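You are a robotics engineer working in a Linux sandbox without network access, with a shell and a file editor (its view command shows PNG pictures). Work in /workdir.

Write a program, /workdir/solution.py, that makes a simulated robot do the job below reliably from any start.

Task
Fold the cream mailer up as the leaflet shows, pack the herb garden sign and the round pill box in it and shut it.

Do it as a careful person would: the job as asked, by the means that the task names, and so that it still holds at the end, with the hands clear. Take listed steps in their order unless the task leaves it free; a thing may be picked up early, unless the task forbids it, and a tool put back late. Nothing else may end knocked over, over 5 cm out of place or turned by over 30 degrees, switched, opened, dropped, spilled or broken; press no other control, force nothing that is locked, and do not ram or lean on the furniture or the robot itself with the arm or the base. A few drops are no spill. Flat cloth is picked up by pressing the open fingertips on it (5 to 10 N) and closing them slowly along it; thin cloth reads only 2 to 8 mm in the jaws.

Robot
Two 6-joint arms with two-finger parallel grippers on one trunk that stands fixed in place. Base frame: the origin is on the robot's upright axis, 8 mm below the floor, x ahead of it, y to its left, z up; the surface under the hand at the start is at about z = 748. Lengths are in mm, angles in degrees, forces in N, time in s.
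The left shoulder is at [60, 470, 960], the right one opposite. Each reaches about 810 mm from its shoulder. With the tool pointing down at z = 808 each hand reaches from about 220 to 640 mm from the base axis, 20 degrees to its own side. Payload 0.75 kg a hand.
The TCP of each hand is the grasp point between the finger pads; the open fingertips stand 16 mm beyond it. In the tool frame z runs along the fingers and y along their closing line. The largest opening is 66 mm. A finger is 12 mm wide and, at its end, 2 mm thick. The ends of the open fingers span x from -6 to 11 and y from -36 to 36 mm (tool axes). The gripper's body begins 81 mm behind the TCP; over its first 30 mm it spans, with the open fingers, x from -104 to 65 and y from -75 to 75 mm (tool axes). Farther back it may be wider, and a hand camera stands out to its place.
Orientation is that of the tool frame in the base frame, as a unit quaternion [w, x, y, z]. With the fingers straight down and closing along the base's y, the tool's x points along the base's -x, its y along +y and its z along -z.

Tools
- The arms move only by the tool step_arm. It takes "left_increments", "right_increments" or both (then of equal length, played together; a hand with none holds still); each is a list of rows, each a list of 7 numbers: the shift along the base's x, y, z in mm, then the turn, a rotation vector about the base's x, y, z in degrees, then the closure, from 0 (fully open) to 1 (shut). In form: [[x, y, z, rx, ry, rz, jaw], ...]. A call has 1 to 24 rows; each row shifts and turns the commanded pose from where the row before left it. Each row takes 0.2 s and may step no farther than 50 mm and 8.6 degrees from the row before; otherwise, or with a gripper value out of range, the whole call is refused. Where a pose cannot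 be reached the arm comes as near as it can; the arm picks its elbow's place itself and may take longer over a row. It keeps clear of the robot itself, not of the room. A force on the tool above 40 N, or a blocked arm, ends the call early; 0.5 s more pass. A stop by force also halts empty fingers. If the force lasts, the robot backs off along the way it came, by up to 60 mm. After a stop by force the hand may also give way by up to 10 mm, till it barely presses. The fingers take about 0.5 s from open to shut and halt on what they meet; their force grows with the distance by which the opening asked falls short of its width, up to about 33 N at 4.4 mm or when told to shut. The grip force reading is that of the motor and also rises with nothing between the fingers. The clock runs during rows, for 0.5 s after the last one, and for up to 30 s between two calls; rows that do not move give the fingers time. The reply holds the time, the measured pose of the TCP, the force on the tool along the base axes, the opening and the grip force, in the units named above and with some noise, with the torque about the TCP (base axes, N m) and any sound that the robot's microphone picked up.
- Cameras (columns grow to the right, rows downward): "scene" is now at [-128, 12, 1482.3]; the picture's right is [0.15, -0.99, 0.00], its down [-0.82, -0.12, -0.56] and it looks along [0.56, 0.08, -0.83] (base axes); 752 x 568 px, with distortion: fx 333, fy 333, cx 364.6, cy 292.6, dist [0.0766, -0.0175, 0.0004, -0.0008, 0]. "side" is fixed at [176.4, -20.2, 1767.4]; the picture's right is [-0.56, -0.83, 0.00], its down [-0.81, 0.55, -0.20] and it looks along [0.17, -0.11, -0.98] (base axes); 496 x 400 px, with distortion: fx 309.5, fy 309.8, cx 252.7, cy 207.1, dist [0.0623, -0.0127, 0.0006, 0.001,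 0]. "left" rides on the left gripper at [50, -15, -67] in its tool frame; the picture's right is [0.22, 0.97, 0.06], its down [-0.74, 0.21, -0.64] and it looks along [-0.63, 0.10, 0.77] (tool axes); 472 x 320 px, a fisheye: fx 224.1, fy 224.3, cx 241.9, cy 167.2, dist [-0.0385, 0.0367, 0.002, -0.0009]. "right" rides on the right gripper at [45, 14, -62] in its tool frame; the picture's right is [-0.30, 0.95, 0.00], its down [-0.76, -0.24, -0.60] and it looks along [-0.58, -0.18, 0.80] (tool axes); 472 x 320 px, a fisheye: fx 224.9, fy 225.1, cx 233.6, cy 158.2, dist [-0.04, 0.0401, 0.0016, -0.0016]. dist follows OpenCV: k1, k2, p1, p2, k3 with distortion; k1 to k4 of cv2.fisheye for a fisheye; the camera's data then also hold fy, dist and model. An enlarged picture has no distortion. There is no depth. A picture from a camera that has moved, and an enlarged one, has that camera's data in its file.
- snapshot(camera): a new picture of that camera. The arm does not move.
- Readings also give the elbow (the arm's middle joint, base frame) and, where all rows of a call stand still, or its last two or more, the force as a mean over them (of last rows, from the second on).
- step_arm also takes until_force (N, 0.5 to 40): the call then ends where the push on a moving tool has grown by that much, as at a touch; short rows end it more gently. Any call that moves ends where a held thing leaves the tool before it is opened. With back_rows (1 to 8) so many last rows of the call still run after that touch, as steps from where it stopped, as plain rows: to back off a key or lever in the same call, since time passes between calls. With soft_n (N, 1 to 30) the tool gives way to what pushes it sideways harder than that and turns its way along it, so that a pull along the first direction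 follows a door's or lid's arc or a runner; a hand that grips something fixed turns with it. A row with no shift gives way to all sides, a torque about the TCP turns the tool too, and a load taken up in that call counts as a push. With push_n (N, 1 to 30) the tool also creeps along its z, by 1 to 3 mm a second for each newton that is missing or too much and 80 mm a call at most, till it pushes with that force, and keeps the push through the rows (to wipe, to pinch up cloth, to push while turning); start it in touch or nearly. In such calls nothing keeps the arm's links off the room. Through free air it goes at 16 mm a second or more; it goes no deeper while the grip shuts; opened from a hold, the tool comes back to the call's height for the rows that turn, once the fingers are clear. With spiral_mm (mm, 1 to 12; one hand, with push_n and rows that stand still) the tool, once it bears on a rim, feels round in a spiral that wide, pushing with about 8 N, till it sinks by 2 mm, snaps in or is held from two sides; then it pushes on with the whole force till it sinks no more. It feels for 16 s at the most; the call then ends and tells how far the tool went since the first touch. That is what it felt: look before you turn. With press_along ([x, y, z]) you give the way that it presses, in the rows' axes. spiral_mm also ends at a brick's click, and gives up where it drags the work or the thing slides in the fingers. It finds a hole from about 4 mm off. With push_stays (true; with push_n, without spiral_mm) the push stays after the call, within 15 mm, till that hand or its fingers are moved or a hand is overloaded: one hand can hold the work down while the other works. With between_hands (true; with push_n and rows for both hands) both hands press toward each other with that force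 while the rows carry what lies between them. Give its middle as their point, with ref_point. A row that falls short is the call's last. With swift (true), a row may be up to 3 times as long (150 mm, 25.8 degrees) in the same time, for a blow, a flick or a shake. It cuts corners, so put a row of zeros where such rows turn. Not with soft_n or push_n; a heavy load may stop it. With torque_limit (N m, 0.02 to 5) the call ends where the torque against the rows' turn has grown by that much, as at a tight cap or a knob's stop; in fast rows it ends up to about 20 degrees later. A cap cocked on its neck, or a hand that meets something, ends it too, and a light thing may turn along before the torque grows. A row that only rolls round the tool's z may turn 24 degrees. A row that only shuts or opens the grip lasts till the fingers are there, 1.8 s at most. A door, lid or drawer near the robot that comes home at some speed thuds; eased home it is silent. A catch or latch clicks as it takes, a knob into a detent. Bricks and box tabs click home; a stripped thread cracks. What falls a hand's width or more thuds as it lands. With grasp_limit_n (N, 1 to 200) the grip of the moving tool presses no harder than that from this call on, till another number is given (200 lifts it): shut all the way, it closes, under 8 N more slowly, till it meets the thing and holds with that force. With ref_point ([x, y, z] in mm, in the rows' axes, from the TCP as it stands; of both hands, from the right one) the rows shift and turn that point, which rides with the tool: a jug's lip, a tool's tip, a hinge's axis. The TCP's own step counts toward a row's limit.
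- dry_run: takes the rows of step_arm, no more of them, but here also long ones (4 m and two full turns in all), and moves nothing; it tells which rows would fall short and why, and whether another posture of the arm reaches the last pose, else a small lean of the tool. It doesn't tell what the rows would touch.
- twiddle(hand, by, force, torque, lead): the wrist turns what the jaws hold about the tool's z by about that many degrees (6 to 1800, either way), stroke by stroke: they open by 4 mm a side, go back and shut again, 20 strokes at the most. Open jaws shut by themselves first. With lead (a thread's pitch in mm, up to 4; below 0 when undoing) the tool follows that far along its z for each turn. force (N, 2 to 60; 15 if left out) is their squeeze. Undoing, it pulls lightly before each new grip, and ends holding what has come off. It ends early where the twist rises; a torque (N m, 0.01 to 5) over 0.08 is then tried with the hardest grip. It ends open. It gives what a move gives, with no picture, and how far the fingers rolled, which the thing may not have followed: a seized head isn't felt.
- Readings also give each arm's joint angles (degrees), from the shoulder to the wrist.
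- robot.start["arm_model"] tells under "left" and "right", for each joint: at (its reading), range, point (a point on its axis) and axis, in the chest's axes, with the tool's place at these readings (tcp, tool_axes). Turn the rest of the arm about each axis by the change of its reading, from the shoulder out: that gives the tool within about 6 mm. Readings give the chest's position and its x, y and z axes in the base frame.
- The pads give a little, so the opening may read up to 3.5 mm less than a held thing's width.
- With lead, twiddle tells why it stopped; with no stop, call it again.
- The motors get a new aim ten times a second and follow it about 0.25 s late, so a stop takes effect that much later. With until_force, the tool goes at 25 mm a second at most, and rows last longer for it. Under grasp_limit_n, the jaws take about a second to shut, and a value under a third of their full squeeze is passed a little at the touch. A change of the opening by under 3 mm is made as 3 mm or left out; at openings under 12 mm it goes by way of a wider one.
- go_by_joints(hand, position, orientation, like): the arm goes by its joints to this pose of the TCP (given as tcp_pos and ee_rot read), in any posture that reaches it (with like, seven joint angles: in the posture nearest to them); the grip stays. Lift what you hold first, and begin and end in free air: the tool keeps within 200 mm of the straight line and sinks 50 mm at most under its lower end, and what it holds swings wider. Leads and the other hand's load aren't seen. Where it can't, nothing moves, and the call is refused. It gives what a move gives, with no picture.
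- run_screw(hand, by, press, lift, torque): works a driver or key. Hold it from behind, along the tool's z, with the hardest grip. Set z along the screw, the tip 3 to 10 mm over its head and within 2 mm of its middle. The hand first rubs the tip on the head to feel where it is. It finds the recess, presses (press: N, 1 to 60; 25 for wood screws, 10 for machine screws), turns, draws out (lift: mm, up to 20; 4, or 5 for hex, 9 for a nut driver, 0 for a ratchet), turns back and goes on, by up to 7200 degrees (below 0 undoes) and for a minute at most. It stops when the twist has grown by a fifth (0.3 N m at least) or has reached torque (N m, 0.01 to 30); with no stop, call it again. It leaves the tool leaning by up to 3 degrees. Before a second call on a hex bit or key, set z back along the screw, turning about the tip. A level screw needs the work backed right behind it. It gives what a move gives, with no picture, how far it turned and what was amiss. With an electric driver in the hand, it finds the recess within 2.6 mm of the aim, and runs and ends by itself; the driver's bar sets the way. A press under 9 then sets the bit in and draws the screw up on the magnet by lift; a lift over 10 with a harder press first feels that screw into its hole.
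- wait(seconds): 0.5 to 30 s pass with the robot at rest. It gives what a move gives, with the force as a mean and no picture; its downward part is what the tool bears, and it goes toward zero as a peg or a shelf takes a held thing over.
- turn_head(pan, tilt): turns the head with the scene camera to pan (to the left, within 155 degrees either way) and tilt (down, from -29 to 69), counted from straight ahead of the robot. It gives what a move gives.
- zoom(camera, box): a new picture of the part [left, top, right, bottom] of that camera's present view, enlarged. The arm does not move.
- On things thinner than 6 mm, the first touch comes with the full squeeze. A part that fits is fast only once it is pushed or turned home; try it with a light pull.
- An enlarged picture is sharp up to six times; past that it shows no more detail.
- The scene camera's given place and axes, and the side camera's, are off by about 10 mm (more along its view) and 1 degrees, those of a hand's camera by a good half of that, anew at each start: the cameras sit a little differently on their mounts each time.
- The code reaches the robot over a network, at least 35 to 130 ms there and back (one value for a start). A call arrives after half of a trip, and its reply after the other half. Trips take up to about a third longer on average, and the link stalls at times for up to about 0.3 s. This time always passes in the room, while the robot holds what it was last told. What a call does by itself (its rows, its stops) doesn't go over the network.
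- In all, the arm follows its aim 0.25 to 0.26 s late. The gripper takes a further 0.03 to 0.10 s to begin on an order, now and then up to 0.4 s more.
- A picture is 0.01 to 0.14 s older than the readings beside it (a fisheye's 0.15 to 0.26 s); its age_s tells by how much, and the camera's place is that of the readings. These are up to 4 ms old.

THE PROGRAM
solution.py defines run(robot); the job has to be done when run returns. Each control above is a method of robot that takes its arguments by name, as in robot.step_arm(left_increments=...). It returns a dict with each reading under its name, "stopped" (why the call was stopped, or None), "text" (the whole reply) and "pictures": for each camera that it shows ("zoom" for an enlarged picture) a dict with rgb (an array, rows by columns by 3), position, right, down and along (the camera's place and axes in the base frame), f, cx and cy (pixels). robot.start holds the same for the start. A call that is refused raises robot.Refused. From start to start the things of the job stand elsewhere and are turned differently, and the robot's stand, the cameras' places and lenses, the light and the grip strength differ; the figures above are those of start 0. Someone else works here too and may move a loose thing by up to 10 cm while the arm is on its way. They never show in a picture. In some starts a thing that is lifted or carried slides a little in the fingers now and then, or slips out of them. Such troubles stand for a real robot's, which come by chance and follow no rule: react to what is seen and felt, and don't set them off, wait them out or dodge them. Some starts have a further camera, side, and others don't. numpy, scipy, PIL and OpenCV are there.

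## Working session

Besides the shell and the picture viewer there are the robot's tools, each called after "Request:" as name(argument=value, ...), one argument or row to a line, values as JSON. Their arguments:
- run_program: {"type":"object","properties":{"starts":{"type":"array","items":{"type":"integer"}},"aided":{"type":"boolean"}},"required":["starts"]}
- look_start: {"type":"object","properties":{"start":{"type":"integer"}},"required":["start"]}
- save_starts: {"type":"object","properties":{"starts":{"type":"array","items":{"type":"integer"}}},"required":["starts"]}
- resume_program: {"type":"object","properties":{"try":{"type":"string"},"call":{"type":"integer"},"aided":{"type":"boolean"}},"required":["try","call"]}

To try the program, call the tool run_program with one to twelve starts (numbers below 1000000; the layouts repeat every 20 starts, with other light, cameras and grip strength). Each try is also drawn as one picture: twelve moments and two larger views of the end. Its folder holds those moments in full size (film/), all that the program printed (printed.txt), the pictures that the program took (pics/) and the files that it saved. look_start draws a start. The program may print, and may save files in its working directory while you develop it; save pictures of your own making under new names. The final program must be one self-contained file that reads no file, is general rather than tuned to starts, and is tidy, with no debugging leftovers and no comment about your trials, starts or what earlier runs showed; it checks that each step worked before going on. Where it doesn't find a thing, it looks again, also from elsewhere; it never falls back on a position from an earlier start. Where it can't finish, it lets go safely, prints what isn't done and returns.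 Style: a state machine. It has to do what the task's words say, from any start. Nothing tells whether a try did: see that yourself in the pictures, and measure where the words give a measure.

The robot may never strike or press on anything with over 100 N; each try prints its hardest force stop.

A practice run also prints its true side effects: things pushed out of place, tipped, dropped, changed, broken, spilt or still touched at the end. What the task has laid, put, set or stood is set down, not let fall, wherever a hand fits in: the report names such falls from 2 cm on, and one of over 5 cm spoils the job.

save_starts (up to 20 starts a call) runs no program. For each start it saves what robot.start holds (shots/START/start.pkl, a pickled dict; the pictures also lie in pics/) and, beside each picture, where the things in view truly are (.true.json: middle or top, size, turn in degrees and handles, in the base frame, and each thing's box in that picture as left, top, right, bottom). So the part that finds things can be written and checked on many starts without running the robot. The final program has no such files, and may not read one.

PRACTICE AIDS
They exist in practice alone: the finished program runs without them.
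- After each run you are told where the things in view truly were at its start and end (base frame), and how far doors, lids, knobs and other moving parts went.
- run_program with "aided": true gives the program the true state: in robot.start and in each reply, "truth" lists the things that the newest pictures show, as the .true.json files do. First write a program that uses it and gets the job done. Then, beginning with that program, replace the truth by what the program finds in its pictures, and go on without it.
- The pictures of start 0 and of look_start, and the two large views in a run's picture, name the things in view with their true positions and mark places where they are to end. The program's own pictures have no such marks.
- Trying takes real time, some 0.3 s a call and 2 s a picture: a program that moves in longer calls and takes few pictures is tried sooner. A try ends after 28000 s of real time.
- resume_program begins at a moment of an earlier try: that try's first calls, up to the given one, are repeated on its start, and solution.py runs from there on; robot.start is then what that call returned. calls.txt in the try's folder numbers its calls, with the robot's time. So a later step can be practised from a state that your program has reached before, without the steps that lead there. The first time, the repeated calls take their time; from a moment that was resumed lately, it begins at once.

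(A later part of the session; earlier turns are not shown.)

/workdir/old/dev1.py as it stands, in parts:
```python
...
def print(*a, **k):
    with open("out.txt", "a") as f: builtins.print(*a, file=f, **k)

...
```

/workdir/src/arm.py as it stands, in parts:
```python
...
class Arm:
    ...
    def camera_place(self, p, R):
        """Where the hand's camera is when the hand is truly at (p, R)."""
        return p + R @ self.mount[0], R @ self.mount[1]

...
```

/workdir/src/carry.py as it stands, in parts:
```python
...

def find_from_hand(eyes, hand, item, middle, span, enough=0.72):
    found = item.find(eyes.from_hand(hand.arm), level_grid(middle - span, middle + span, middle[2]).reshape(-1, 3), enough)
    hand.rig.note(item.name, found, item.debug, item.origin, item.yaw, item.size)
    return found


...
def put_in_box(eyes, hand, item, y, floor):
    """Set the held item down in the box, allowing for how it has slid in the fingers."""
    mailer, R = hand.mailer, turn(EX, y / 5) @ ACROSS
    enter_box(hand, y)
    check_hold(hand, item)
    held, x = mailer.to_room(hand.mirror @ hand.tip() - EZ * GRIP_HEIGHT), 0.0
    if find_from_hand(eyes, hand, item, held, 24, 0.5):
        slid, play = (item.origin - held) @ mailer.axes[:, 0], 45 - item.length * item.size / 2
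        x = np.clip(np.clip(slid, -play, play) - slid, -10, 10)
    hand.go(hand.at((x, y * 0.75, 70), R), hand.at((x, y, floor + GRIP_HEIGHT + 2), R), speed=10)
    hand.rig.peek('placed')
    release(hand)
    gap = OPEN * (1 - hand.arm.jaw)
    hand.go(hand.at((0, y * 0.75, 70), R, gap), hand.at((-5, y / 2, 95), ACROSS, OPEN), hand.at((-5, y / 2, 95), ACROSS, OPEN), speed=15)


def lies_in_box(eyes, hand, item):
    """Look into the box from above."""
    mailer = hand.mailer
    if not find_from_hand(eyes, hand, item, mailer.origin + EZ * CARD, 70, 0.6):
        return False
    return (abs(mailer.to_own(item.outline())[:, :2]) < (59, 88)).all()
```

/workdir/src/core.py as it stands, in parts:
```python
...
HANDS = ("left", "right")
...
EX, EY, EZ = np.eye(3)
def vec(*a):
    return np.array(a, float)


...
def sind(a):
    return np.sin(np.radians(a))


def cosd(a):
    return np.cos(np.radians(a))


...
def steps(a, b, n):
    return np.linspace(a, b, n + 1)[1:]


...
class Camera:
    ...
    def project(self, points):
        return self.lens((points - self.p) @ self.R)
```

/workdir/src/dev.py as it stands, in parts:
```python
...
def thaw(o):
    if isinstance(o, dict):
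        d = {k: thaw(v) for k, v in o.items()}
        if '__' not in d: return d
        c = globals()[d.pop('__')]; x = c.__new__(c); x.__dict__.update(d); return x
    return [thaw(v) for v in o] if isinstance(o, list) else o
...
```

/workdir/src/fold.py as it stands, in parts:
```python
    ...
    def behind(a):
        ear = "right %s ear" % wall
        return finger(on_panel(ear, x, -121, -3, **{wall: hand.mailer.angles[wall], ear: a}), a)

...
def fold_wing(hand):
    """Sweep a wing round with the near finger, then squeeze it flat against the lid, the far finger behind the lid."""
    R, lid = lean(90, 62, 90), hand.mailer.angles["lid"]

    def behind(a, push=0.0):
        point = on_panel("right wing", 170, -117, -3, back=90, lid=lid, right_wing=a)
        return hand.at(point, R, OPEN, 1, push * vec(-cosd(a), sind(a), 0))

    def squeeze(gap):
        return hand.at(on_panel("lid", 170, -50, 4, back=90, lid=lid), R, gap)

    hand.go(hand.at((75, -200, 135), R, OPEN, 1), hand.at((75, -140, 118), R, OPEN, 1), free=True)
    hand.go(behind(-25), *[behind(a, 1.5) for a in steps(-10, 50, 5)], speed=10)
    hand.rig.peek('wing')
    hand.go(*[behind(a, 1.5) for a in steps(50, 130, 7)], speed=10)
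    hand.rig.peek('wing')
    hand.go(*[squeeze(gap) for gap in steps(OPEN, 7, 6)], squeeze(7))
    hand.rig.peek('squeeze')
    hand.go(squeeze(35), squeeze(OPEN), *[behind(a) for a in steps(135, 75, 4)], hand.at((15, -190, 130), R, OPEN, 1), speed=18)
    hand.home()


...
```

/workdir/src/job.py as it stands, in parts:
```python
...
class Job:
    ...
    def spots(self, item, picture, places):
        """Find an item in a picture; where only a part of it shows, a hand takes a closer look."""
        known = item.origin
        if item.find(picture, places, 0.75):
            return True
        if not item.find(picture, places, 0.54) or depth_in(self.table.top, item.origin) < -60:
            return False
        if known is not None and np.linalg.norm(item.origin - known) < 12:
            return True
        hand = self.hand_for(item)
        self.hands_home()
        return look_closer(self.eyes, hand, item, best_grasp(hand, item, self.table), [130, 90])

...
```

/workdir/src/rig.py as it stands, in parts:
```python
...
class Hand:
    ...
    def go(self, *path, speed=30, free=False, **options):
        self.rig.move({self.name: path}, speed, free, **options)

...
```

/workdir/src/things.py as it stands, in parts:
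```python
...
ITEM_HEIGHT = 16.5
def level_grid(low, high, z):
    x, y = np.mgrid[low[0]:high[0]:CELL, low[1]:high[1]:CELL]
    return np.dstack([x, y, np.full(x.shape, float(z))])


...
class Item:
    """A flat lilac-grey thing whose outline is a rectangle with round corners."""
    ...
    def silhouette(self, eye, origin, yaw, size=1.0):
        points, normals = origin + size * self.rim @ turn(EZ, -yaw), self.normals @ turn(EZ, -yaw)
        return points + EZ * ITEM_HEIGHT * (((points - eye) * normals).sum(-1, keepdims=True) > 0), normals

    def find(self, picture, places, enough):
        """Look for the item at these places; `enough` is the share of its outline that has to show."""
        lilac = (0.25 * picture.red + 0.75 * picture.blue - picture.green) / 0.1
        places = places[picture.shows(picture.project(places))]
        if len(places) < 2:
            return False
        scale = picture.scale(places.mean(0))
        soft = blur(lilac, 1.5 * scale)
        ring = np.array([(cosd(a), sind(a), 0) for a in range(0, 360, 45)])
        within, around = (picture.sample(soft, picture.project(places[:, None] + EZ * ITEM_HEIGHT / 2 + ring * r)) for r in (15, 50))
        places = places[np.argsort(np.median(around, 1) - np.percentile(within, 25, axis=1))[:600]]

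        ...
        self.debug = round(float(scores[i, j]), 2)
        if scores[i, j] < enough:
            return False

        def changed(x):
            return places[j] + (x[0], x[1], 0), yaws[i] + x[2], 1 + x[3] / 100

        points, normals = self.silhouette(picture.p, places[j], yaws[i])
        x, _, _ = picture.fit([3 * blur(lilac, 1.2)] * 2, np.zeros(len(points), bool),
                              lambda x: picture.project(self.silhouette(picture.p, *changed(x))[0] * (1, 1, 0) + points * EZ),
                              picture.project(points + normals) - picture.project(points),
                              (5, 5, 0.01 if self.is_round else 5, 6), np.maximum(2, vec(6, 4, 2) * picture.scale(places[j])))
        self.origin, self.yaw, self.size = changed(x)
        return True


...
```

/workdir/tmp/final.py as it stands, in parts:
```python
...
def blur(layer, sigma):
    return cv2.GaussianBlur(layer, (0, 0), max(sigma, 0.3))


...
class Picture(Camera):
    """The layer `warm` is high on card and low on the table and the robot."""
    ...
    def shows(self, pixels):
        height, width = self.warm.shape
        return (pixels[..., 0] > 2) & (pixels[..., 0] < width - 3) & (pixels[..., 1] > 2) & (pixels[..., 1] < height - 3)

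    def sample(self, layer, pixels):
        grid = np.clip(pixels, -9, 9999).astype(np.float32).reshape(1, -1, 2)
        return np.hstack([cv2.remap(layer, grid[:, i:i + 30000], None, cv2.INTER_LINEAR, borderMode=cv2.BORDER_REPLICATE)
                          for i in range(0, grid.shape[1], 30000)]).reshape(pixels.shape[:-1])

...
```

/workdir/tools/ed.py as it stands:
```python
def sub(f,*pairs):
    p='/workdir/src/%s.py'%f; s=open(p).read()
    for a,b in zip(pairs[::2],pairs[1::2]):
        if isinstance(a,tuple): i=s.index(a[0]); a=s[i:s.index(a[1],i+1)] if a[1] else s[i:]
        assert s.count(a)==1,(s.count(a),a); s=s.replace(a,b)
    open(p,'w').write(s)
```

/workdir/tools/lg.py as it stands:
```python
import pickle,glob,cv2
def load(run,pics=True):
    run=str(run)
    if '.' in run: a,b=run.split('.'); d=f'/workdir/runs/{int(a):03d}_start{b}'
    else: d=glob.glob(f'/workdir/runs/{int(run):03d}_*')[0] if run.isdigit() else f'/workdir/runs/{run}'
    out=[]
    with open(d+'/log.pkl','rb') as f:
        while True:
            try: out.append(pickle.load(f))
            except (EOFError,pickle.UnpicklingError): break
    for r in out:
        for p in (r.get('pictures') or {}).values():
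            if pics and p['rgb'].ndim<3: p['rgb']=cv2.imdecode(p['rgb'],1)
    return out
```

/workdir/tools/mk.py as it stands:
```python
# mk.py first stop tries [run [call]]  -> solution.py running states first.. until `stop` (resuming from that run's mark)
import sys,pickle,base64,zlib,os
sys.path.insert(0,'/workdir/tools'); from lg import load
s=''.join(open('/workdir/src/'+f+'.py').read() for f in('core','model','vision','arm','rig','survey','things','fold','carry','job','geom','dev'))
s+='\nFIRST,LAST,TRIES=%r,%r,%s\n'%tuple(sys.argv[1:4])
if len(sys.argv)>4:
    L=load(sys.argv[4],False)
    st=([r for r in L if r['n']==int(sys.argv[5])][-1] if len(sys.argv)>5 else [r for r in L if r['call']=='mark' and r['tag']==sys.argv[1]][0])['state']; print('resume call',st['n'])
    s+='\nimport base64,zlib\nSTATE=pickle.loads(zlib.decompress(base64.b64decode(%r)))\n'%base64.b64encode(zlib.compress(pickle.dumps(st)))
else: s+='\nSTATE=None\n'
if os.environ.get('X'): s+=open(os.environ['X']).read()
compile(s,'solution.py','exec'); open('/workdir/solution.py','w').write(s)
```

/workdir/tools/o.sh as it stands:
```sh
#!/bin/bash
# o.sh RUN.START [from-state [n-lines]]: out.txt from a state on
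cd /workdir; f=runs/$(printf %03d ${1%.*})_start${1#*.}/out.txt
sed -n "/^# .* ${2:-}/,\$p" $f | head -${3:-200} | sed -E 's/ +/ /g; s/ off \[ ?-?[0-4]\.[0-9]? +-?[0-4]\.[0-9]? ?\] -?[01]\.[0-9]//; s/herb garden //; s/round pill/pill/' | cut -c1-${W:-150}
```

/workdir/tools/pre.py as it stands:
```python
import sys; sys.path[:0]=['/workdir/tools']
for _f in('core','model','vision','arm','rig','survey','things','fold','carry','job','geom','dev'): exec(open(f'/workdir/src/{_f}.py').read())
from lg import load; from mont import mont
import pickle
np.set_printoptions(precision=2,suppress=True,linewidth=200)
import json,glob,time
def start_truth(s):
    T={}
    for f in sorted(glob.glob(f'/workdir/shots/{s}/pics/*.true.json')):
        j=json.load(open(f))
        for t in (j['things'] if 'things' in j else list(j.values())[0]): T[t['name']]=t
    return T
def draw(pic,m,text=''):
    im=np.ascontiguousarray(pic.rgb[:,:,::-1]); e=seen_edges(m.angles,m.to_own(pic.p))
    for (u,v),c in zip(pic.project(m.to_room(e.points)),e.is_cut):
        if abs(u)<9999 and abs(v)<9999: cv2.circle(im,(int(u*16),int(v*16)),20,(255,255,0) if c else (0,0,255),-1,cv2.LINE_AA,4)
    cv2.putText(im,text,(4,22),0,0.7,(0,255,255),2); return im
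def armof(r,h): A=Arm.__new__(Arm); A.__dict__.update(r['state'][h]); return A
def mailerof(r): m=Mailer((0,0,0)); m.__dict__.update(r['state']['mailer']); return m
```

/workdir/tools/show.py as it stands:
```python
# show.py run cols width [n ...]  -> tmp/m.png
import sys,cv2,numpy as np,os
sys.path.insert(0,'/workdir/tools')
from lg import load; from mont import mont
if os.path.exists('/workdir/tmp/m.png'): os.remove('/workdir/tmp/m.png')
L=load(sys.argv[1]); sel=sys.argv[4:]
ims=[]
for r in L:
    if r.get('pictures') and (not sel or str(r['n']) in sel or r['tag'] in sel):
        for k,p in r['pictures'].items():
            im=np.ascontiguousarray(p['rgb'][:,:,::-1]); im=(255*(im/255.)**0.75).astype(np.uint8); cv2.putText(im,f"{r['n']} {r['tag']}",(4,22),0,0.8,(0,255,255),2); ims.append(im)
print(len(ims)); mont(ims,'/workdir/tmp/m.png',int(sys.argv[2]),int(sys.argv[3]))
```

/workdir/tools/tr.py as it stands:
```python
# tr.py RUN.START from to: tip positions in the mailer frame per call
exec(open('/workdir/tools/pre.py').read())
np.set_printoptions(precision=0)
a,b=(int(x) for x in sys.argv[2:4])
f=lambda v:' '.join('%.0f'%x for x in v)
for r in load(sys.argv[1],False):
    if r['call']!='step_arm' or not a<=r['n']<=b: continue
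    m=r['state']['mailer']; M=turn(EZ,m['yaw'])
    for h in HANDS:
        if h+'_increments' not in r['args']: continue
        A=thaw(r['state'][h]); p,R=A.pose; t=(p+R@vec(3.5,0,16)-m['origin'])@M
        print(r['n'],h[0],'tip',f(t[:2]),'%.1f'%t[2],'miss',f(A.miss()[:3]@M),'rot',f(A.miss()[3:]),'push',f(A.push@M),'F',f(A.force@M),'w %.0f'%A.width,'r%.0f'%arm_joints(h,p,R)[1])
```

```bash
cd /workdir && cat > tmp/it1.py <<'EOF'
exec(open('/workdir/tools/pre.py').read())
import os
out=[]
for d in sorted(glob.glob('runs/0[567]*_start*')):
    run=int(d[5:8]); s=int(d.split('start')[1])
    if run not in (54,56,59,67,73): continue
    try: L=load(f'{run}.{s}')
    except Exception as e: print(d,e); continue
    stage=None
    for i,r in enumerate(L):
        if r['call']=='mark': stage=r['tag']; continue
        if stage in (None,'survey','shut') or not r.get('pictures'): continue
        k=list(r['pictures'])[0]
        if k=='zoom' and r['tag']!='views': continue
        pic=r['pictures'][k]
        if k=='zoom':
            sc=r['state']['job']['eyes']['scene']; p,R=sc['p'],sc['R']
        elif k in HANDS:
            A=thaw(r['state'][k]); p,R=A.camera_place(*A.pose)
        else: continue
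        T={t['name']:t for t in r.get('truth') or []}
        allT=r['state']['T']
        out.append(dict(id=f'{run}.{s}:{r["n"]}',cam=k,pic=pic,p=p,R=R,z=r['state']['mailer']['origin'][2],stage=stage,mailer=r['state']['mailer'],
            items={n:(np.array(allT[n].get('centre') or allT[n].get('top')),n in T,allT[n].get('yaw')) for n in ('herb garden sign','round pill box') if n in allT}))
print(len(out),sum(o['cam']=='zoom' for o in out))
pickle.dump(out,open('tmp/items.pkl','wb'))
print(out[0]['items'], out[5]['items'], out[5]['id'])
EOF
time python3 tmp/it1.py
```

```text
607 298
{'herb garden sign': (array([ 352., -384.,  756.]), True, -61.0), 'round pill box': (array([359., 175., 758.]), True, -25.0)} {'herb garden sign': (array([ 324., -423.,  756.]), True, -61.0), 'round pill box': (array([488., 266., 758.]), True, -25.0)} 54.11:66
real	0m14.235s
user	0m11.971s
sys	0m2.336s
```

```bash
cd /workdir && cat > tmp/it2.py <<'EOF'
exec(open('/workdir/tools/pre.py').read())
D=pickle.load(open('tmp/items.pkl','rb'))
D=[o for o in D if o['cam']!='zoom']+[o for o in D if o['cam']=='zoom'][::3]
items=[Item("herb garden sign", 79, 46, 6), Item("round pill box", 51, 51, 25.5)]
G=(1,1.5,2,3)
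res=[]
for o in D[int(sys.argv[1])::2]:
    P=Picture(o['pic']); P.p,P.R=o['p'],o['R']
    lilac = (0.25 * P.red + 0.75 * P.blue - P.green) / 0.1
    for it in items:
        if it.name not in o['items'] or len(o['items'])<2: continue
        c,fresh,yaw=o['items'][it.name]; other=[v[0] for n,v in o['items'].items() if n!=it.name][0]
        if o['cam']=='zoom': places=level_grid((170,-540),(660,540),o['z']).reshape(-1,3)
        else:
            if np.linalg.norm((c-P.p)[:2])>150: continue
            z=o['z'] if c[2]<o['z']+25 else c[2]-8
            sp=130 if c[2]<o['z']+25 else 24
            if np.linalg.norm((c-o['mailer']['origin'])[:2])<60 and sp>24: sp=70
            places=level_grid(c-sp,c+sp,z).reshape(-1,3)
        places = places[P.shows(P.project(places))]
        if len(places)<2: continue
        scale=P.scale(places.mean(0)); soft=blur(lilac,1.5*scale)
        ring = np.array([(cosd(a), sind(a), 0) for a in range(0, 360, 45)])
        within, around = (P.sample(soft, P.project(places[:, None] + EZ * ITEM_HEIGHT / 2 + ring * r)) for r in (15, 50))
        order=np.argsort(np.median(around, 1) - np.percentile(within, 25, axis=1))
        far=(np.linalg.norm((places-c)[:,:2],axis=1)>45)&(np.linalg.norm((places-other)[:,:2],axis=1)>45)
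        sel=np.unique(np.r_[order[:600],order[far[order]][:600]]); places=places[sel]; far=far[sel]
        S=[]
        for y in ([0] if it.is_round else np.arange(0,180,7.5)):
            pts,nr=it.silhouette(P.p,places[:,None],y)
            a,b=(P.sample(soft,P.project(pts+nr*d)) for d in (-5,5)); S.append(a-b)
        S=np.array(S)
        near=np.linalg.norm((places-c)[:,:2],axis=1)<10; cross=np.linalg.norm((places-other)[:,:2],axis=1)<35
        row=dict(id=o['id'],cam=o['cam'],item=it.name[:4],stage=o['stage'],fresh=fresh,h=c[2]-o['z'],inbox=np.linalg.norm((c-o['mailer']['origin'])[:2])<60)
        for g in G:
            s=np.tanh(g*S).mean(2).max(0)
            row[g]=[s[m].max(initial=0) for m in (near,far,cross)]
        if near.any():
            s=np.tanh(S).mean(2)*near; i,j=np.unravel_index(s.argmax(),s.shape); row['med']=np.median(S[i,j])
        res.append(row)
pickle.dump(res,open(f'tmp/it2_{sys.argv[1]}.pkl','wb'))
EOF
time (python3 tmp/it2.py 0 & python3 tmp/it2.py 1; wait)
cat > tmp/it3.py <<'EOF'
import pickle,numpy as np
np.set_printoptions(precision=2,suppress=True,linewidth=200)
R=pickle.load(open('tmp/it2_0.pkl','rb'))+pickle.load(open('tmp/it2_1.pkl','rb'))
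for name,f in (('head',lambda r:r['cam']=='zoom' and not r['inbox']),('hand table',lambda r:r['cam']!='zoom' and not r['inbox']),('held',lambda r:r['cam']!='zoom' and r['inbox'] and r['h']>25),('box',lambda r:r['cam']!='zoom' and r['inbox'] and r['h']<25)):
  for it in ('herb','roun'):
    Q=[r for r in R if f(r) and r['item']==it]
    print(name,it,len(Q),'median step pct',np.percentile([r.get('med',0) for r in Q],[0,5,25,50,90]))
    for g in (1,1.5,2,3):
        A=np.array([r[g] for r in Q]); print('   ',g,'true',np.percentile(A[:,0],[0,3,10,25,50]),'false',np.percentile(A[:,1],[50,90,97,100]),'cross',np.percentile(A[:,2],[90,97,100]))
EOF
python3 tmp/it3.py
```

```text
head herb 100 median step pct [0.48 0.9  1.19 1.33 1.92]
    1 true [0.4  0.52 0.68 0.76 0.85] false [0.42 0.48 0.5  0.54] cross [0.62 0.63 0.67]
    1.5 true [0.47 0.62 0.83 0.88 0.95] false [0.5  0.54 0.58 0.65] cross [0.67 0.68 0.72]
    2 true [0.51 0.67 0.9  0.95 0.98] false [0.54 0.6  0.63 0.71] cross [0.71 0.72 0.75]
    3 true [0.55 0.71 0.96 0.99 1.  ] false [0.6  0.66 0.7  0.82] cross [0.75 0.78 0.8 ]
head roun 100 median step pct [0.92 0.99 1.18 1.56 2.18]
    1 true [0.64 0.65 0.72 0.78 0.9 ] false [0.37 0.49 0.54 0.55] cross [0.75 0.75 0.77]
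    1.5 true [0.72 0.76 0.86 0.91 0.97] false [0.46 0.57 0.64 0.65] cross [0.8  0.81 0.83]
    2 true [0.76 0.82 0.92 0.96 0.99] false [0.51 0.61 0.69 0.71] cross [0.83 0.84 0.85]
    3 true [0.83 0.88 0.97 0.99 1.  ] false [0.59 0.69 0.76 0.78] cross [0.86 0.88 0.89]
hand table herb 134 median step pct [0.   0.23 0.98 1.2  1.95]
    1 true [0.   0.03 0.63 0.72 0.82] false [0.31 0.47 0.51 0.86] cross [0. 0. 0.]
    1.5 true [0.   0.05 0.78 0.88 0.94] false [0.4  0.56 0.6  0.96] cross [0. 0. 0.]
    2 true [0.   0.07 0.83 0.95 0.98] false [0.48 0.61 0.67 0.99] cross [0. 0. 0.]
    3 true [0.   0.1  0.87 0.99 1.  ] false [0.57 0.69 0.73 1.  ] cross [0. 0. 0.]
hand table roun 100 median step pct [0.   1.21 1.32 1.61 2.35]
    1 true [0.   0.   0.83 0.86 0.92] false [0.31 0.48 0.52 0.57] cross [0. 0. 0.]
    1.5 true [0.   0.   0.94 0.96 0.98] false [0.4  0.6  0.67 0.68] cross [0. 0. 0.]
    2 true [0.   0.   0.98 0.99 1.  ] false [0.47 0.67 0.77 0.78] cross [0. 0. 0.]
    3 true [0. 0. 1. 1. 1.] false [0.57 0.74 0.88 0.9 ] cross [0. 0. 0.]
held herb 16 median step pct [0.77 0.95 1.06 1.23 1.6 ]
    1 true [0.55 0.6  0.67 0.71 0.75] false [0. 0. 0. 0.] cross [0. 0. 0.]
    1.5 true [0.65 0.7  0.78 0.82 0.86] false [0. 0. 0. 0.] cross [0. 0. 0.]
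    2 true [0.7  0.76 0.84 0.86 0.9 ] false [0. 0. 0. 0.] cross [0. 0. 0.]
    3 true [0.75 0.81 0.89 0.91 0.94] false [0. 0. 0. 0.] cross [0. 0. 0.]
held roun 16 median step pct [1.23 1.23 1.31 1.47 1.75]
    1 true [0.73 0.73 0.74 0.77 0.79] false [0. 0. 0. 0.] cross [0. 0. 0.]
    1.5 true [0.82 0.83 0.84 0.87 0.88] false [0. 0. 0. 0.] cross [0. 0. 0.]
    2 true [0.87 0.88 0.88 0.91 0.93] false [0. 0. 0. 0.] cross [0. 0. 0.]
    3 true [0.92 0.92 0.93 0.95 0.97] false [0. 0. 0. 0.] cross [0. 0. 0.]
box herb 48 median step pct [0.52 0.56 0.9  1.03 1.24]
    1 true [0.4  0.4  0.45 0.5  0.74] false [0.34 0.55 0.58 0.59] cross [0.56 0.61 0.63]
    1.5 true [0.48 0.49 0.53 0.6  0.89] false [0.44 0.6  0.63 0.64] cross [0.66 0.71 0.72]
    2 true [0.52 0.54 0.58 0.65 0.95] false [0.5  0.64 0.67 0.68] cross [0.71 0.76 0.78]
    3 true [0.58 0.59 0.63 0.7  0.99] false [0.58 0.69 0.72 0.73] cross [0.75 0.8  0.85]
box roun 16 median step pct [1.22 1.24 1.3  1.38 1.54]
    1 true [0.83 0.83 0.84 0.86 0.88] false [0.27 0.34 0.36 0.37] cross [0.6  0.62 0.63]
    1.5 true [0.94 0.95 0.95 0.96 0.97] false [0.35 0.43 0.46 0.47] cross [0.7  0.72 0.72]
    2 true [0.98 0.98 0.99 0.99 0.99] false [0.41 0.49 0.52 0.53] cross [0.75 0.77 0.78]
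    3 true [1. 1. 1. 1. 1.] false [0.48 0.58 0.61 0.61] cross [0.81 0.82 0.83]
real	0m19.335s
user	0m35.960s
sys	0m1.857s
```

```bash
cd /workdir && cat > tmp/it4.py <<'EOF'
exec(open('/workdir/tools/pre.py').read())
import os
rows=[]
for s in sorted(map(int,os.listdir('shots'))):
    st=pickle.load(open(f'shots/{s}/start.pkl','rb')); P=Picture(st['pictures']['scene'])
    j=json.load(open(glob.glob(f'shots/{s}/pics/*scene*.true.json')[0])); T={t['name']:t for t in (j['things'] if 'things' in j else list(j.values())[0])}
    C=np.dstack([P.red-P.green,P.blue-P.green,P.green])
    g=level_grid((450,-480),(700,480),745).reshape(-1,3); px=P.project(g).astype(int); v=C[px[:,1],px[:,0]]
    t=np.median(v[v[:,0]<np.percentile(v[:,0],40)],0)
    line='%5d table %s'%(s,t)
    for n in ('herb garden sign','round pill box'):
        if n not in T: line+=' '*28; continue
        l,tp,r,b=T[n]['box']; u,w=int((l+r)/2),int((tp+b)/2)
        c=np.median(C[w-4:w+5,u-4:u+5].reshape(-1,3),0); d=c-t
        line+='  %s %s %.2f'%(n[:4],c,(0.25*d[0]+0.75*d[1])/0.1)
    print(line)
EOF
python3 tmp/it4.py
```

```text
    0 table [-0.09 -0.17  4.74]  herb [0.11 0.02 4.95] 1.95  roun [ 0.15 -0.06  4.24] 1.48
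    1 table [-0.17 -0.13  4.91]  herb [-0.03  0.04  5.09] 1.65  roun [0.01 0.03 4.35] 1.66
    2 table [-0.16 -0.1   5.07]  herb [0.02 0.13 4.98] 2.17  roun [0.04 0.09 4.87] 1.94
    3 table [-0.16 -0.18  4.74]  herb [0.05 0.1  4.87] 2.64  roun [0.08 0.1  4.45] 2.75
    4 table [-0.26 -0.14  5.11]  herb [-0.08  0.03  4.87] 1.70  roun [-0.07  0.05  4.63] 1.88
    5 table [-0.27 -0.14  5.3 ]  herb [-0.06  0.03  5.29] 1.77  roun [-0.06  0.08  4.67] 2.15
    6 table [-0.05 -0.21  4.9 ]  herb [0.12 0.   4.99] 2.01  roun [ 0.16 -0.05  4.43] 1.71
    7 table [-0.12 -0.05  5.17]  herb [0.03 0.06 5.02] 1.21  roun [0.06 0.04 4.78] 1.12
    8 table [-0.19 -0.14  5.27]  herb [-0.04 -0.    5.26] 1.41  roun [0.   0.01 4.77] 1.61
    9 table [-0.07 -0.11  4.86]  herb [0.09 0.14 4.62] 2.23  roun [0.12 0.14 4.47] 2.33
   10 table [-0.11 -0.38  5.01]  herb [ 0.09 -0.09  5.02] 2.64  roun [ 0.13 -0.15  4.57] 2.36
   11 table [-0.14 -0.14  4.98]  herb [0.07 0.09 5.01] 2.23  roun [ 0.11 -0.    4.56] 1.66
   12 table [-0.06 -0.13  4.9 ]  herb [0.11 0.01 4.98] 1.48  roun [ 0.15 -0.01  4.59] 1.44
   13 table [-0.08 -0.07  5.18]  herb [0.06 0.03 5.06] 1.06  roun [0.08 0.02 4.54] 1.01
   14 table [-0.18 -0.11  5.02]  herb [-0.01  0.04  5.09] 1.54  roun [ 0.03 -0.01  4.59] 1.27
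   15 table [-0.21 -0.01  4.97]  herb [-0.09  0.09  5.07] 1.04  roun [-0.07  0.09  4.68] 1.11
   16 table [-0.24 -0.14  5.1 ]  herb [-0.02  0.03  5.08] 1.80  roun [-0.02  0.07  4.51] 2.10
   17 table [-0.23 -0.1   5.12]  herb [-0.04  0.06  4.81] 1.67  roun [-0.02  0.02  4.71] 1.46
   18 table [-0.13 -0.17  5.35]  herb [0.01 0.06 5.3 ] 2.10  roun [0.07 0.   4.88] 1.79
   19 table [-0.16 -0.12  4.88]  herb [-0.04  0.03  4.87] 1.48  roun [-0.01  0.01  4.61] 1.38
   21 table [-0.24 -0.21  4.8 ]  herb [-0.04  0.02  5.06] 2.17  roun [-0.01  0.01  4.29] 2.21
   23 table [-0.2  -0.16  5.11]  herb [-0.03 -0.05  5.25] 1.30  roun [-0.02 -0.04  4.77] 1.36
   26 table [-0.04 -0.05  4.98]  herb [0.13 0.08 4.97] 1.39  roun [0.15 0.09 4.47] 1.56
   27 table [-0.09 -0.16  5.01]  herb [ 0.07 -0.03  5.1 ] 1.38  roun [ 0.1  -0.05  4.78] 1.25
   29 table [-0.15 -0.22  5.1 ]  herb [ 0.04 -0.08  5.07] 1.50  roun [ 0.06 -0.07  4.83] 1.65
   31 table [-0.35 -0.19  5.12]  herb [-0.13  0.    5.15] 1.97  roun [-0.08 -0.06  4.72] 1.65
   33 table [-0.16 -0.21  5.03]  herb [ 0.07 -0.02  4.96] 2.03  roun [ 0.11 -0.03  4.29] 2.09
   34 table [-0.24 -0.31  5.  ]  herb [-0.06 -0.05  5.08] 2.40  roun [-0.01 -0.11  4.51] 2.10
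   38 table [-0.18 -0.29  4.79]  herb [ 0.03 -0.04  4.88] 2.39  roun [ 0.09 -0.09  4.36] 2.14
   46 table [-0.19 -0.28  4.89]  herb [ 0.03 -0.08  4.92] 2.05  roun [ 0.07 -0.11  4.53] 1.99
   58 table [-0.23 -0.09  5.03]  herb [-0.02  0.13  4.97] 2.17  roun [0.02 0.11 4.37] 2.13
 1006 table [-0.08 -0.27  4.99]  herb [ 0.08 -0.01  5.05] 2.35  roun [ 0.12 -0.01  4.43] 2.44
```

```bash
cd /workdir && cat > tmp/e.py <<'EOF'
exec(open('tools/ed.py').read())
sub('things','picture.green) / 0.1\n        places','picture.green) / 0.05\n        places','[3 * blur(lilac, 1.2)]','[1.7 * blur(lilac, 1.2)]')
sub('job','places, 0.75)','places, 0.86)','places, 0.54)','places, 0.66)')
sub('carry','enough=0.72','enough=0.79','held, 24, 0.5)','held, 24, 0.6)','70, 0.6)','70, 0.74)')
EOF
cat tools/ed.py; python3 tmp/e.py; tools/o.sh 73.12 flaps 40; tools/o.sh 73.12 | grep -n "TROUBLE" 
```

```text
def sub(f,*pairs):
    p='/workdir/src/%s.py'%f; s=open(p).read()
    for a,b in zip(pairs[::2],pairs[1::2]):
        if isinstance(a,tuple): i=s.index(a[0]); a=s[i:s.index(a[1],i+1)] if a[1] else s[i:]
        assert s.count(a)==1,(s.count(a),a); s=s.replace(a,b)
    open(p,'w').write(s)
# 464 t=670 flaps
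 look 465 0.64 [412.7 -28.1] 1 
 look 466 0.64 [412.7 -28. ] 1 tuck=0
 look 469 0.52 [410.6 -28.6] 1 
 == 473 clamp lid=-2
 == 475 tuck lid=0 tuck=121
 look 480 0.65 [410.8 -28.8] 1 tuck=62
 look 481 0.65 [410.8 -28.8] 1 Rwing=-1
 look 484 0.60 [411.5 -29.9] 1 
 == 487 wing Rwing=26 back=91 lid=6 tuck=61
 == 489 wing Rwing=125 back=90 lid=-2
 == 491 squeeze Rwing=172
 look 495 0.62 [411.6 -29.8] 1 Rwing=92
 look 496 0.63 [411.7 -29.8] 1 Lwing=-0
 look 499 0.59 [409.2 -30.3] 1 
 == 502 wing TILT 1 Lwing=22 back=91 lid=6
 503 l miss [24.9 19.2 4.9] F [-0.7 9.1 2.5] w 65.5
 == 504 wing Lwing=28 lid=8 tuck=57
 505 l miss [9.6 4.4 2.4] F [-2.5 3.7 1.1] w 6.2
 == 506 squeeze lid=6
 !! 507 fold_wing ['the right wrist leant on something, up to 8 N']
 look 510 0.44 [406.5 -27.8] 2 Lwing=34/27
TROUBLE the crease of the left wing panel stands at only 34 degrees
 == 511 trouble lid=2
# 521 t=773 flaps
 look 522 0.44 [406.6 -27.8] 2 
 look 523 0.44 [406.6 -27.8] 2 tuck=61
 look 524 0.43 [406.6 -27.7] 2 Rwing=92
 look 525 0.44 [406.6 -27.7] 2 Lwing=33/27
 look 528 0.40 [403.5 -27.6] 2 
 == 531 wing Lwing=45 tuck=53
 == 533 wing Lwing=129 lid=-2
 == 535 squeeze Lwing=172 lid=-0
 look 539 0.51 [403.8 -27.6] 2 Lwing=91
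# 539 t=801 shut
 look 541 0.58 [403.8 -27.6] 2 lid=1 tuck=53
 look 544 0.56 [403.9 -27.6] 2 
 == 547 roof back=91 lid=19 tuck=102
 look 549 0.44 [402.2 -28.1] 1 lid=32/29 tuck=81/103
 == 551 entry lid=52 tuck=110
36:TROUBLE the crease of the back panel stands at only 3 degrees
48:TROUBLE the crease of the back panel stands at only 3 degrees
156:TROUBLE the sign is not where it was seen
```

```bash
cd /workdir && python3 tools/show.py 73.12 3 600 487 489 502 504 531 533 && python3 tools/tr.py 73.12 499 506
```

```text
6
500 l tip 110 142 116.2 miss 2 2 -2 rot -0 0 -0 push 0 0 0 F -4 2 2 w 66 r486
501 l tip 66 110 115.9 miss 6 4 -2 rot -1 0 -1 push -1 -1 0 F 6 -0 -2 w 66 r456
503 l tip 80 74 122.9 miss 25 19 5 rot -3 -0 -1 push 1 -1 0 F -1 9 2 w 66 r477
505 l tip 62 54 119.7 miss 10 4 2 rot -1 0 -1 push 0 0 0 F -2 4 1 w 6 r479
```

View /workdir/tmp/m.png

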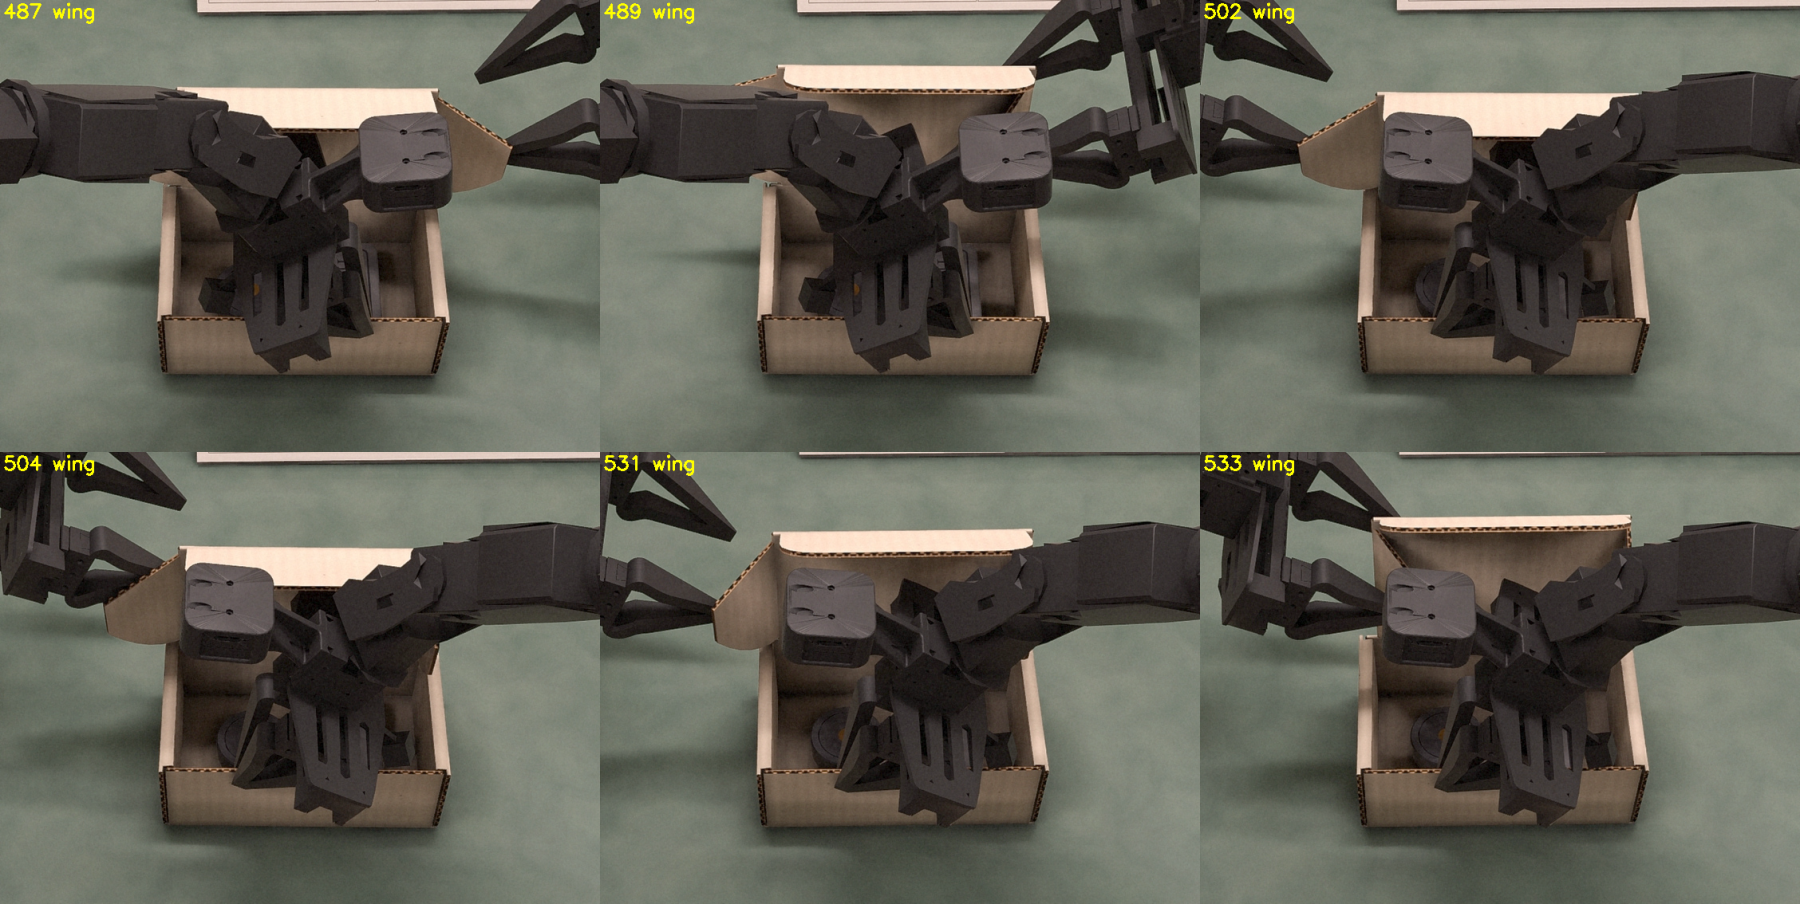

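```bash
cd /workdir && for d in runs/0{59,67,72,73}_start*; do echo -n "$(basename $d): "; grep -E "== [0-9]+ wing" $d/out.txt | sed -E 's/ *== [0-9]+ wing +//; s/off \[[^]]*\] -?[0-9.]+//; s/back=[0-9]+//; s/tuck=[0-9]+//' | tr '\n' '|' | tr -s ' '; echo; done; cat src/arm.py | sed -n 1,108p
```

```text
059_start14: 
059_start19:  Rwing=26 lid=6 | Rwing=126 lid=-1| TILT 1 Lwing=22 lid=7| Lwing=130 lid=-1|
059_start2:  TILT 1 Rwing=26 lid=6 | Rwing=127 lid=-1| TILT 1 Lwing=23 lid=7| Lwing=126 lid=-2|
059_start3:  TILT 1 lid=5 Rwing=26| lid=-2 Rwing=129| Lwing=24 lid=7| Lwing=126 lid=-2|
059_start7:  Rwing=26 lid=6 | Rwing=128 lid=-2| TILT 1 Lwing=22 lid=6| Lwing=127 lid=-2|
059_start8:  TILT 1 lid=5 Rwing=24| lid=-2 Rwing=126| TILT 1 Lwing=22 lid=7| Lwing=127 lid=-2|
067_start0:  TILT 1 Rwing=30 lid=5 | Rwing=125 lid=-2| TILT 1 Lwing=22 lid=6| Lwing=128 lid=-2|
067_start1:  TILT 1 lid=5 Rwing=26| lid=-2 Rwing=128| TILT 1 Lwing=23 lid=6| Lwing=126 lid=-2|
067_start10:  Rwing=37 lid=6 | Rwing=125 lid=-0| TILT 1 Lwing=22 lid=7| Lwing=126 lid=-1|
067_start4: 
067_start5:  TILT 1 lid=5 Rwing=31 | lid=-2 Rwing=126| TILT 1 Lwing=22 lid=6| Lwing=127 lid=-2|
067_start6:  TILT 1 lid=6 Rwing=26 | lid=-2 Rwing=128| TILT 1 Lwing=24 lid=6| Lwing=126 lid=-2|
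072_start4:  TILT 1 Rwing=28 lid=5 | Rwing=127 lid=-2| TILT 1 Lwing=23 lid=6| Lwing=126 lid=-2|
073_start12:  Rwing=26 lid=6 | Rwing=125 lid=-2| TILT 1 Lwing=22 lid=6| Lwing=28 lid=8 | Lwing=45 | Lwing=129 lid=-2|
073_start13:  Rwing=36 lid=7 | Rwing=131 lid=1| Lwing=26 lid=8| Lwing=129 lid=1|
073_start14: 
073_start15: 
073_start16:  Rwing=27 lid=6 | Rwing=127 lid=-1| TILT 1 lid=6 Lwing=24| lid=-1 Lwing=129|
073_start17:  Rwing=33 lid=6 | Rwing=126 lid=0| TILT 1 lid=6 Lwing=23| lid=0 Lwing=128|


# ----------------------------------------------------------------------------
# The arms: where the hand truly is, and what to command to get it somewhere.
# ----------------------------------------------------------------------------

DOWN = tool_axes(-EZ, EY)
JOINT_PLAY = vec(0.22, 0.0, 0.46, 0.14, 0.11, 0.28)
JOINT_PLAY_PER_NM = vec(0, 0.095, 0, 0, 0, 0)
JOINT_SAG_PER_NM = vec(0, 0.17, 0.17, 0.3, 0.2, 0)
JOINT_STIFFNESS = vec(1.25, 4.8, 3.9, 0.9, 1.7, 0.4)
JOINT_FLEX_PER_NM = vec(0, 0, 0.3, 1.5, 0, 0)


def arm_statics(hand, p, R):
    """Joint angles, the Jacobian (mm and degrees per degree) and each joint's load from gravity (N m)."""
    q, _ = arm_joints(hand, p, R)
    shoulder = vec(60, 470 * SIDE[hand], 960)
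    waist = turn(EZ, q[0])
    across = waist @ EY
    elbow = shoulder + waist @ turn(EY, q[1] + UPPER_BEND) @ EZ * UPPER_ARM
    forearm = waist @ turn(EY, q[1] + q[2])
    wrist = p - R[:, 2] * WRIST_TO_TCP
    axes = np.array([EZ, across, across, forearm[:, 2], forearm @ turn(EZ, q[3]) @ EY, R[:, 2]])
    points = np.array([shoulder, shoulder, elbow, wrist, wrist, wrist])
    load = np.zeros(6)
    for centre, mass, joints in (((shoulder + elbow) / 2, 0.9, 2), ((elbow + wrist) / 2, 0.75, 3),
                                 (p - R @ vec(12, 0, 105), 0.75, 6)):
        load[:joints] += (np.cross(centre - points, -EZ * 0.00981 * mass) * axes).sum(1)[:joints]
    return q, np.vstack([np.radians(np.cross(axes, p - points).T), axes.T]), load


class Arm:
    def __init__(self, hand, reading):
        self.hand = hand
        self.offsets = np.zeros(6)
        self.flex = JOINT_FLEX_PER_NM.copy()
        self.shift = np.zeros(3)
        self.lead = np.zeros(6)
        self.bias = np.zeros(6)
        self.jaw = 0.0
        self.push = np.zeros(3)
        self.take(reading)
        camera, (p, R) = Camera(reading["pictures"][hand]), self.read
        self.mount = self.given_mount = ((camera.p - p) @ R, R.T @ camera.R)
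        self.restart()
        self.command = (self.command[0], DOWN if np.linalg.norm(rotvec(self.read[1] @ DOWN.T)) < 3 else self.command[1])

    def take(self, reading):
        self.read = (np.array(reading[self.hand + "_tcp_pos"], float), from_quat(reading[self.hand + "_ee_rot"]))
        self.force = np.array(reading[self.hand + "_contact_force"], float)
        self.width = float(reading[self.hand + "_grip_width"])

    def restart(self):
        """Go on from where the hand is, as after a stop."""
        self.aim = self.pose
        self.joints = arm_joints(self.hand, *self.read)[0]
        self.lead = np.zeros(6)
        self.command = self.command_for(*self.aim)

    def to_true(self, p, R, statics=None):
        _, J, load = statics or arm_statics(self.hand, p, R)
        e = J @ (self.offsets + self.flex * load)
        return p + e[:3] + self.shift, from_rotvec(e[3:]) @ R

    def to_read(self, p, R):
        pr, Rr = p, R
        for _ in range(2):
            pt, Rt = self.to_true(pr, Rr)
            pr, Rr = pr + p - pt, R @ Rt.T @ Rr
        return pr, Rr

    @property
    def pose(self):
        return self.to_true(*self.read)

    def camera_place(self, p, R):
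        """Where the hand's camera is when the hand is truly at (p, R)."""
        return p + R @ self.mount[0], R @ self.mount[1]

    def command_for(self, p, R):
        """The command that brings the hand to a true pose: it leads each joint by its friction and its sag."""
        p, R = self.to_read(p, R)
        q, J, load = arm_statics(self.hand, p, R)
        self.lead = np.clip(self.lead + ((q - self.joints + 180) % 360 - 180) / 0.06, -1, 1)
        self.joints = q
        torque = np.degrees(J[:3].T @ self.push) / 1000
        e = J @ (self.lead * (JOINT_PLAY + JOINT_PLAY_PER_NM * abs(load)) - JOINT_SAG_PER_NM * load
                 + torque / JOINT_STIFFNESS)
        return p + e[:3] - self.bias[:3], from_rotvec(e[3:]) @ R @ from_rotvec(-self.bias[3:])

    def row_to(self, p, R, jaw, push):
        self.push = push
        pc, Rc = self.command_for(p, R)
        shift, spin = pc - self.command[0], rotvec(Rc @ self.command[1].T)
        shift *= min(1, 49.5 / max(np.linalg.norm(shift), 1e-9))
        spin *= min(1, 8.5 / max(np.linalg.norm(spin), 1e-9))
        self.command = (self.command[0] + shift, from_rotvec(spin) @ self.command[1])
        self.aim, self.jaw = (p, R), jaw
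        return [float(x) for x in (*shift, *spin, np.clip(jaw, 0, 1))]

    def miss(self):
        p, R = self.pose
        return np.r_[p - self.aim[0], rotvec(self.aim[1].T @ R)]

    def learn(self, gain=0.7):
        """After a move through free air: take up what the model of the joints leaves over."""
        self.bias += gain * self.miss()
```

```bash
cd /workdir && cat > tmp/e.py <<'EOF'
exec(open('tools/ed.py').read())
sub('fold','push * vec(-cosd(a), sind(a), 0))','push * vec(-cosd(a - 30), sind(a - 30), 0))',
 'hand.go(behind(-25), *[behind(a, 1.5) for a in steps(-10, 50, 5)], speed=10)','hand.go(behind(-25), *[behind(*state) for state in steps(vec(-10, 1), vec(55, 3.5), 7)], speed=10)',
 'hand.go(*[behind(a, 1.5) for a in steps(50, 130, 7)], speed=10)','hand.go(*[behind(*state) for state in steps(vec(55, 3.5), vec(130, 1), 7)], speed=10)')
EOF
python3 tmp/e.py; grep -n "wing" src/model.py | head; python3 tools/mk.py survey end 4 && timeout 550 python3 tools/pv.py end 14 2>&1 | tail -50
```

```text
26:    wing = [(118, 77.2), (119.5, 85.5), (122.5, 92.5), (129, 102.3), (138.5, 111.6), (151.2, 121), (162.2, 128.1),
32:                ("wing", "lid", 77.2, wing),
Traceback (most recent call last):
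  File "/workdir/tools/pv.py", line 42, in <module>
    ('fold_wing',['front','{h} wing'],{'{h} wing':90}),('bend_tuck',['lid'],{'lid':27,'tuck':110}),('tuck_in',['lid'],{'lid':68,'tuck':108}),('press_lid',['lid'],{'lid':90,'tuck':90})): effect(*e)
                                                                                                                                                                                          ~~~~~~^^^^
  File "/workdir/tools/pv.py", line 33, in effect
    f=globals()[name]
      ~~~~~~~~~^^^^^^
KeyError: 'right_walls'
```

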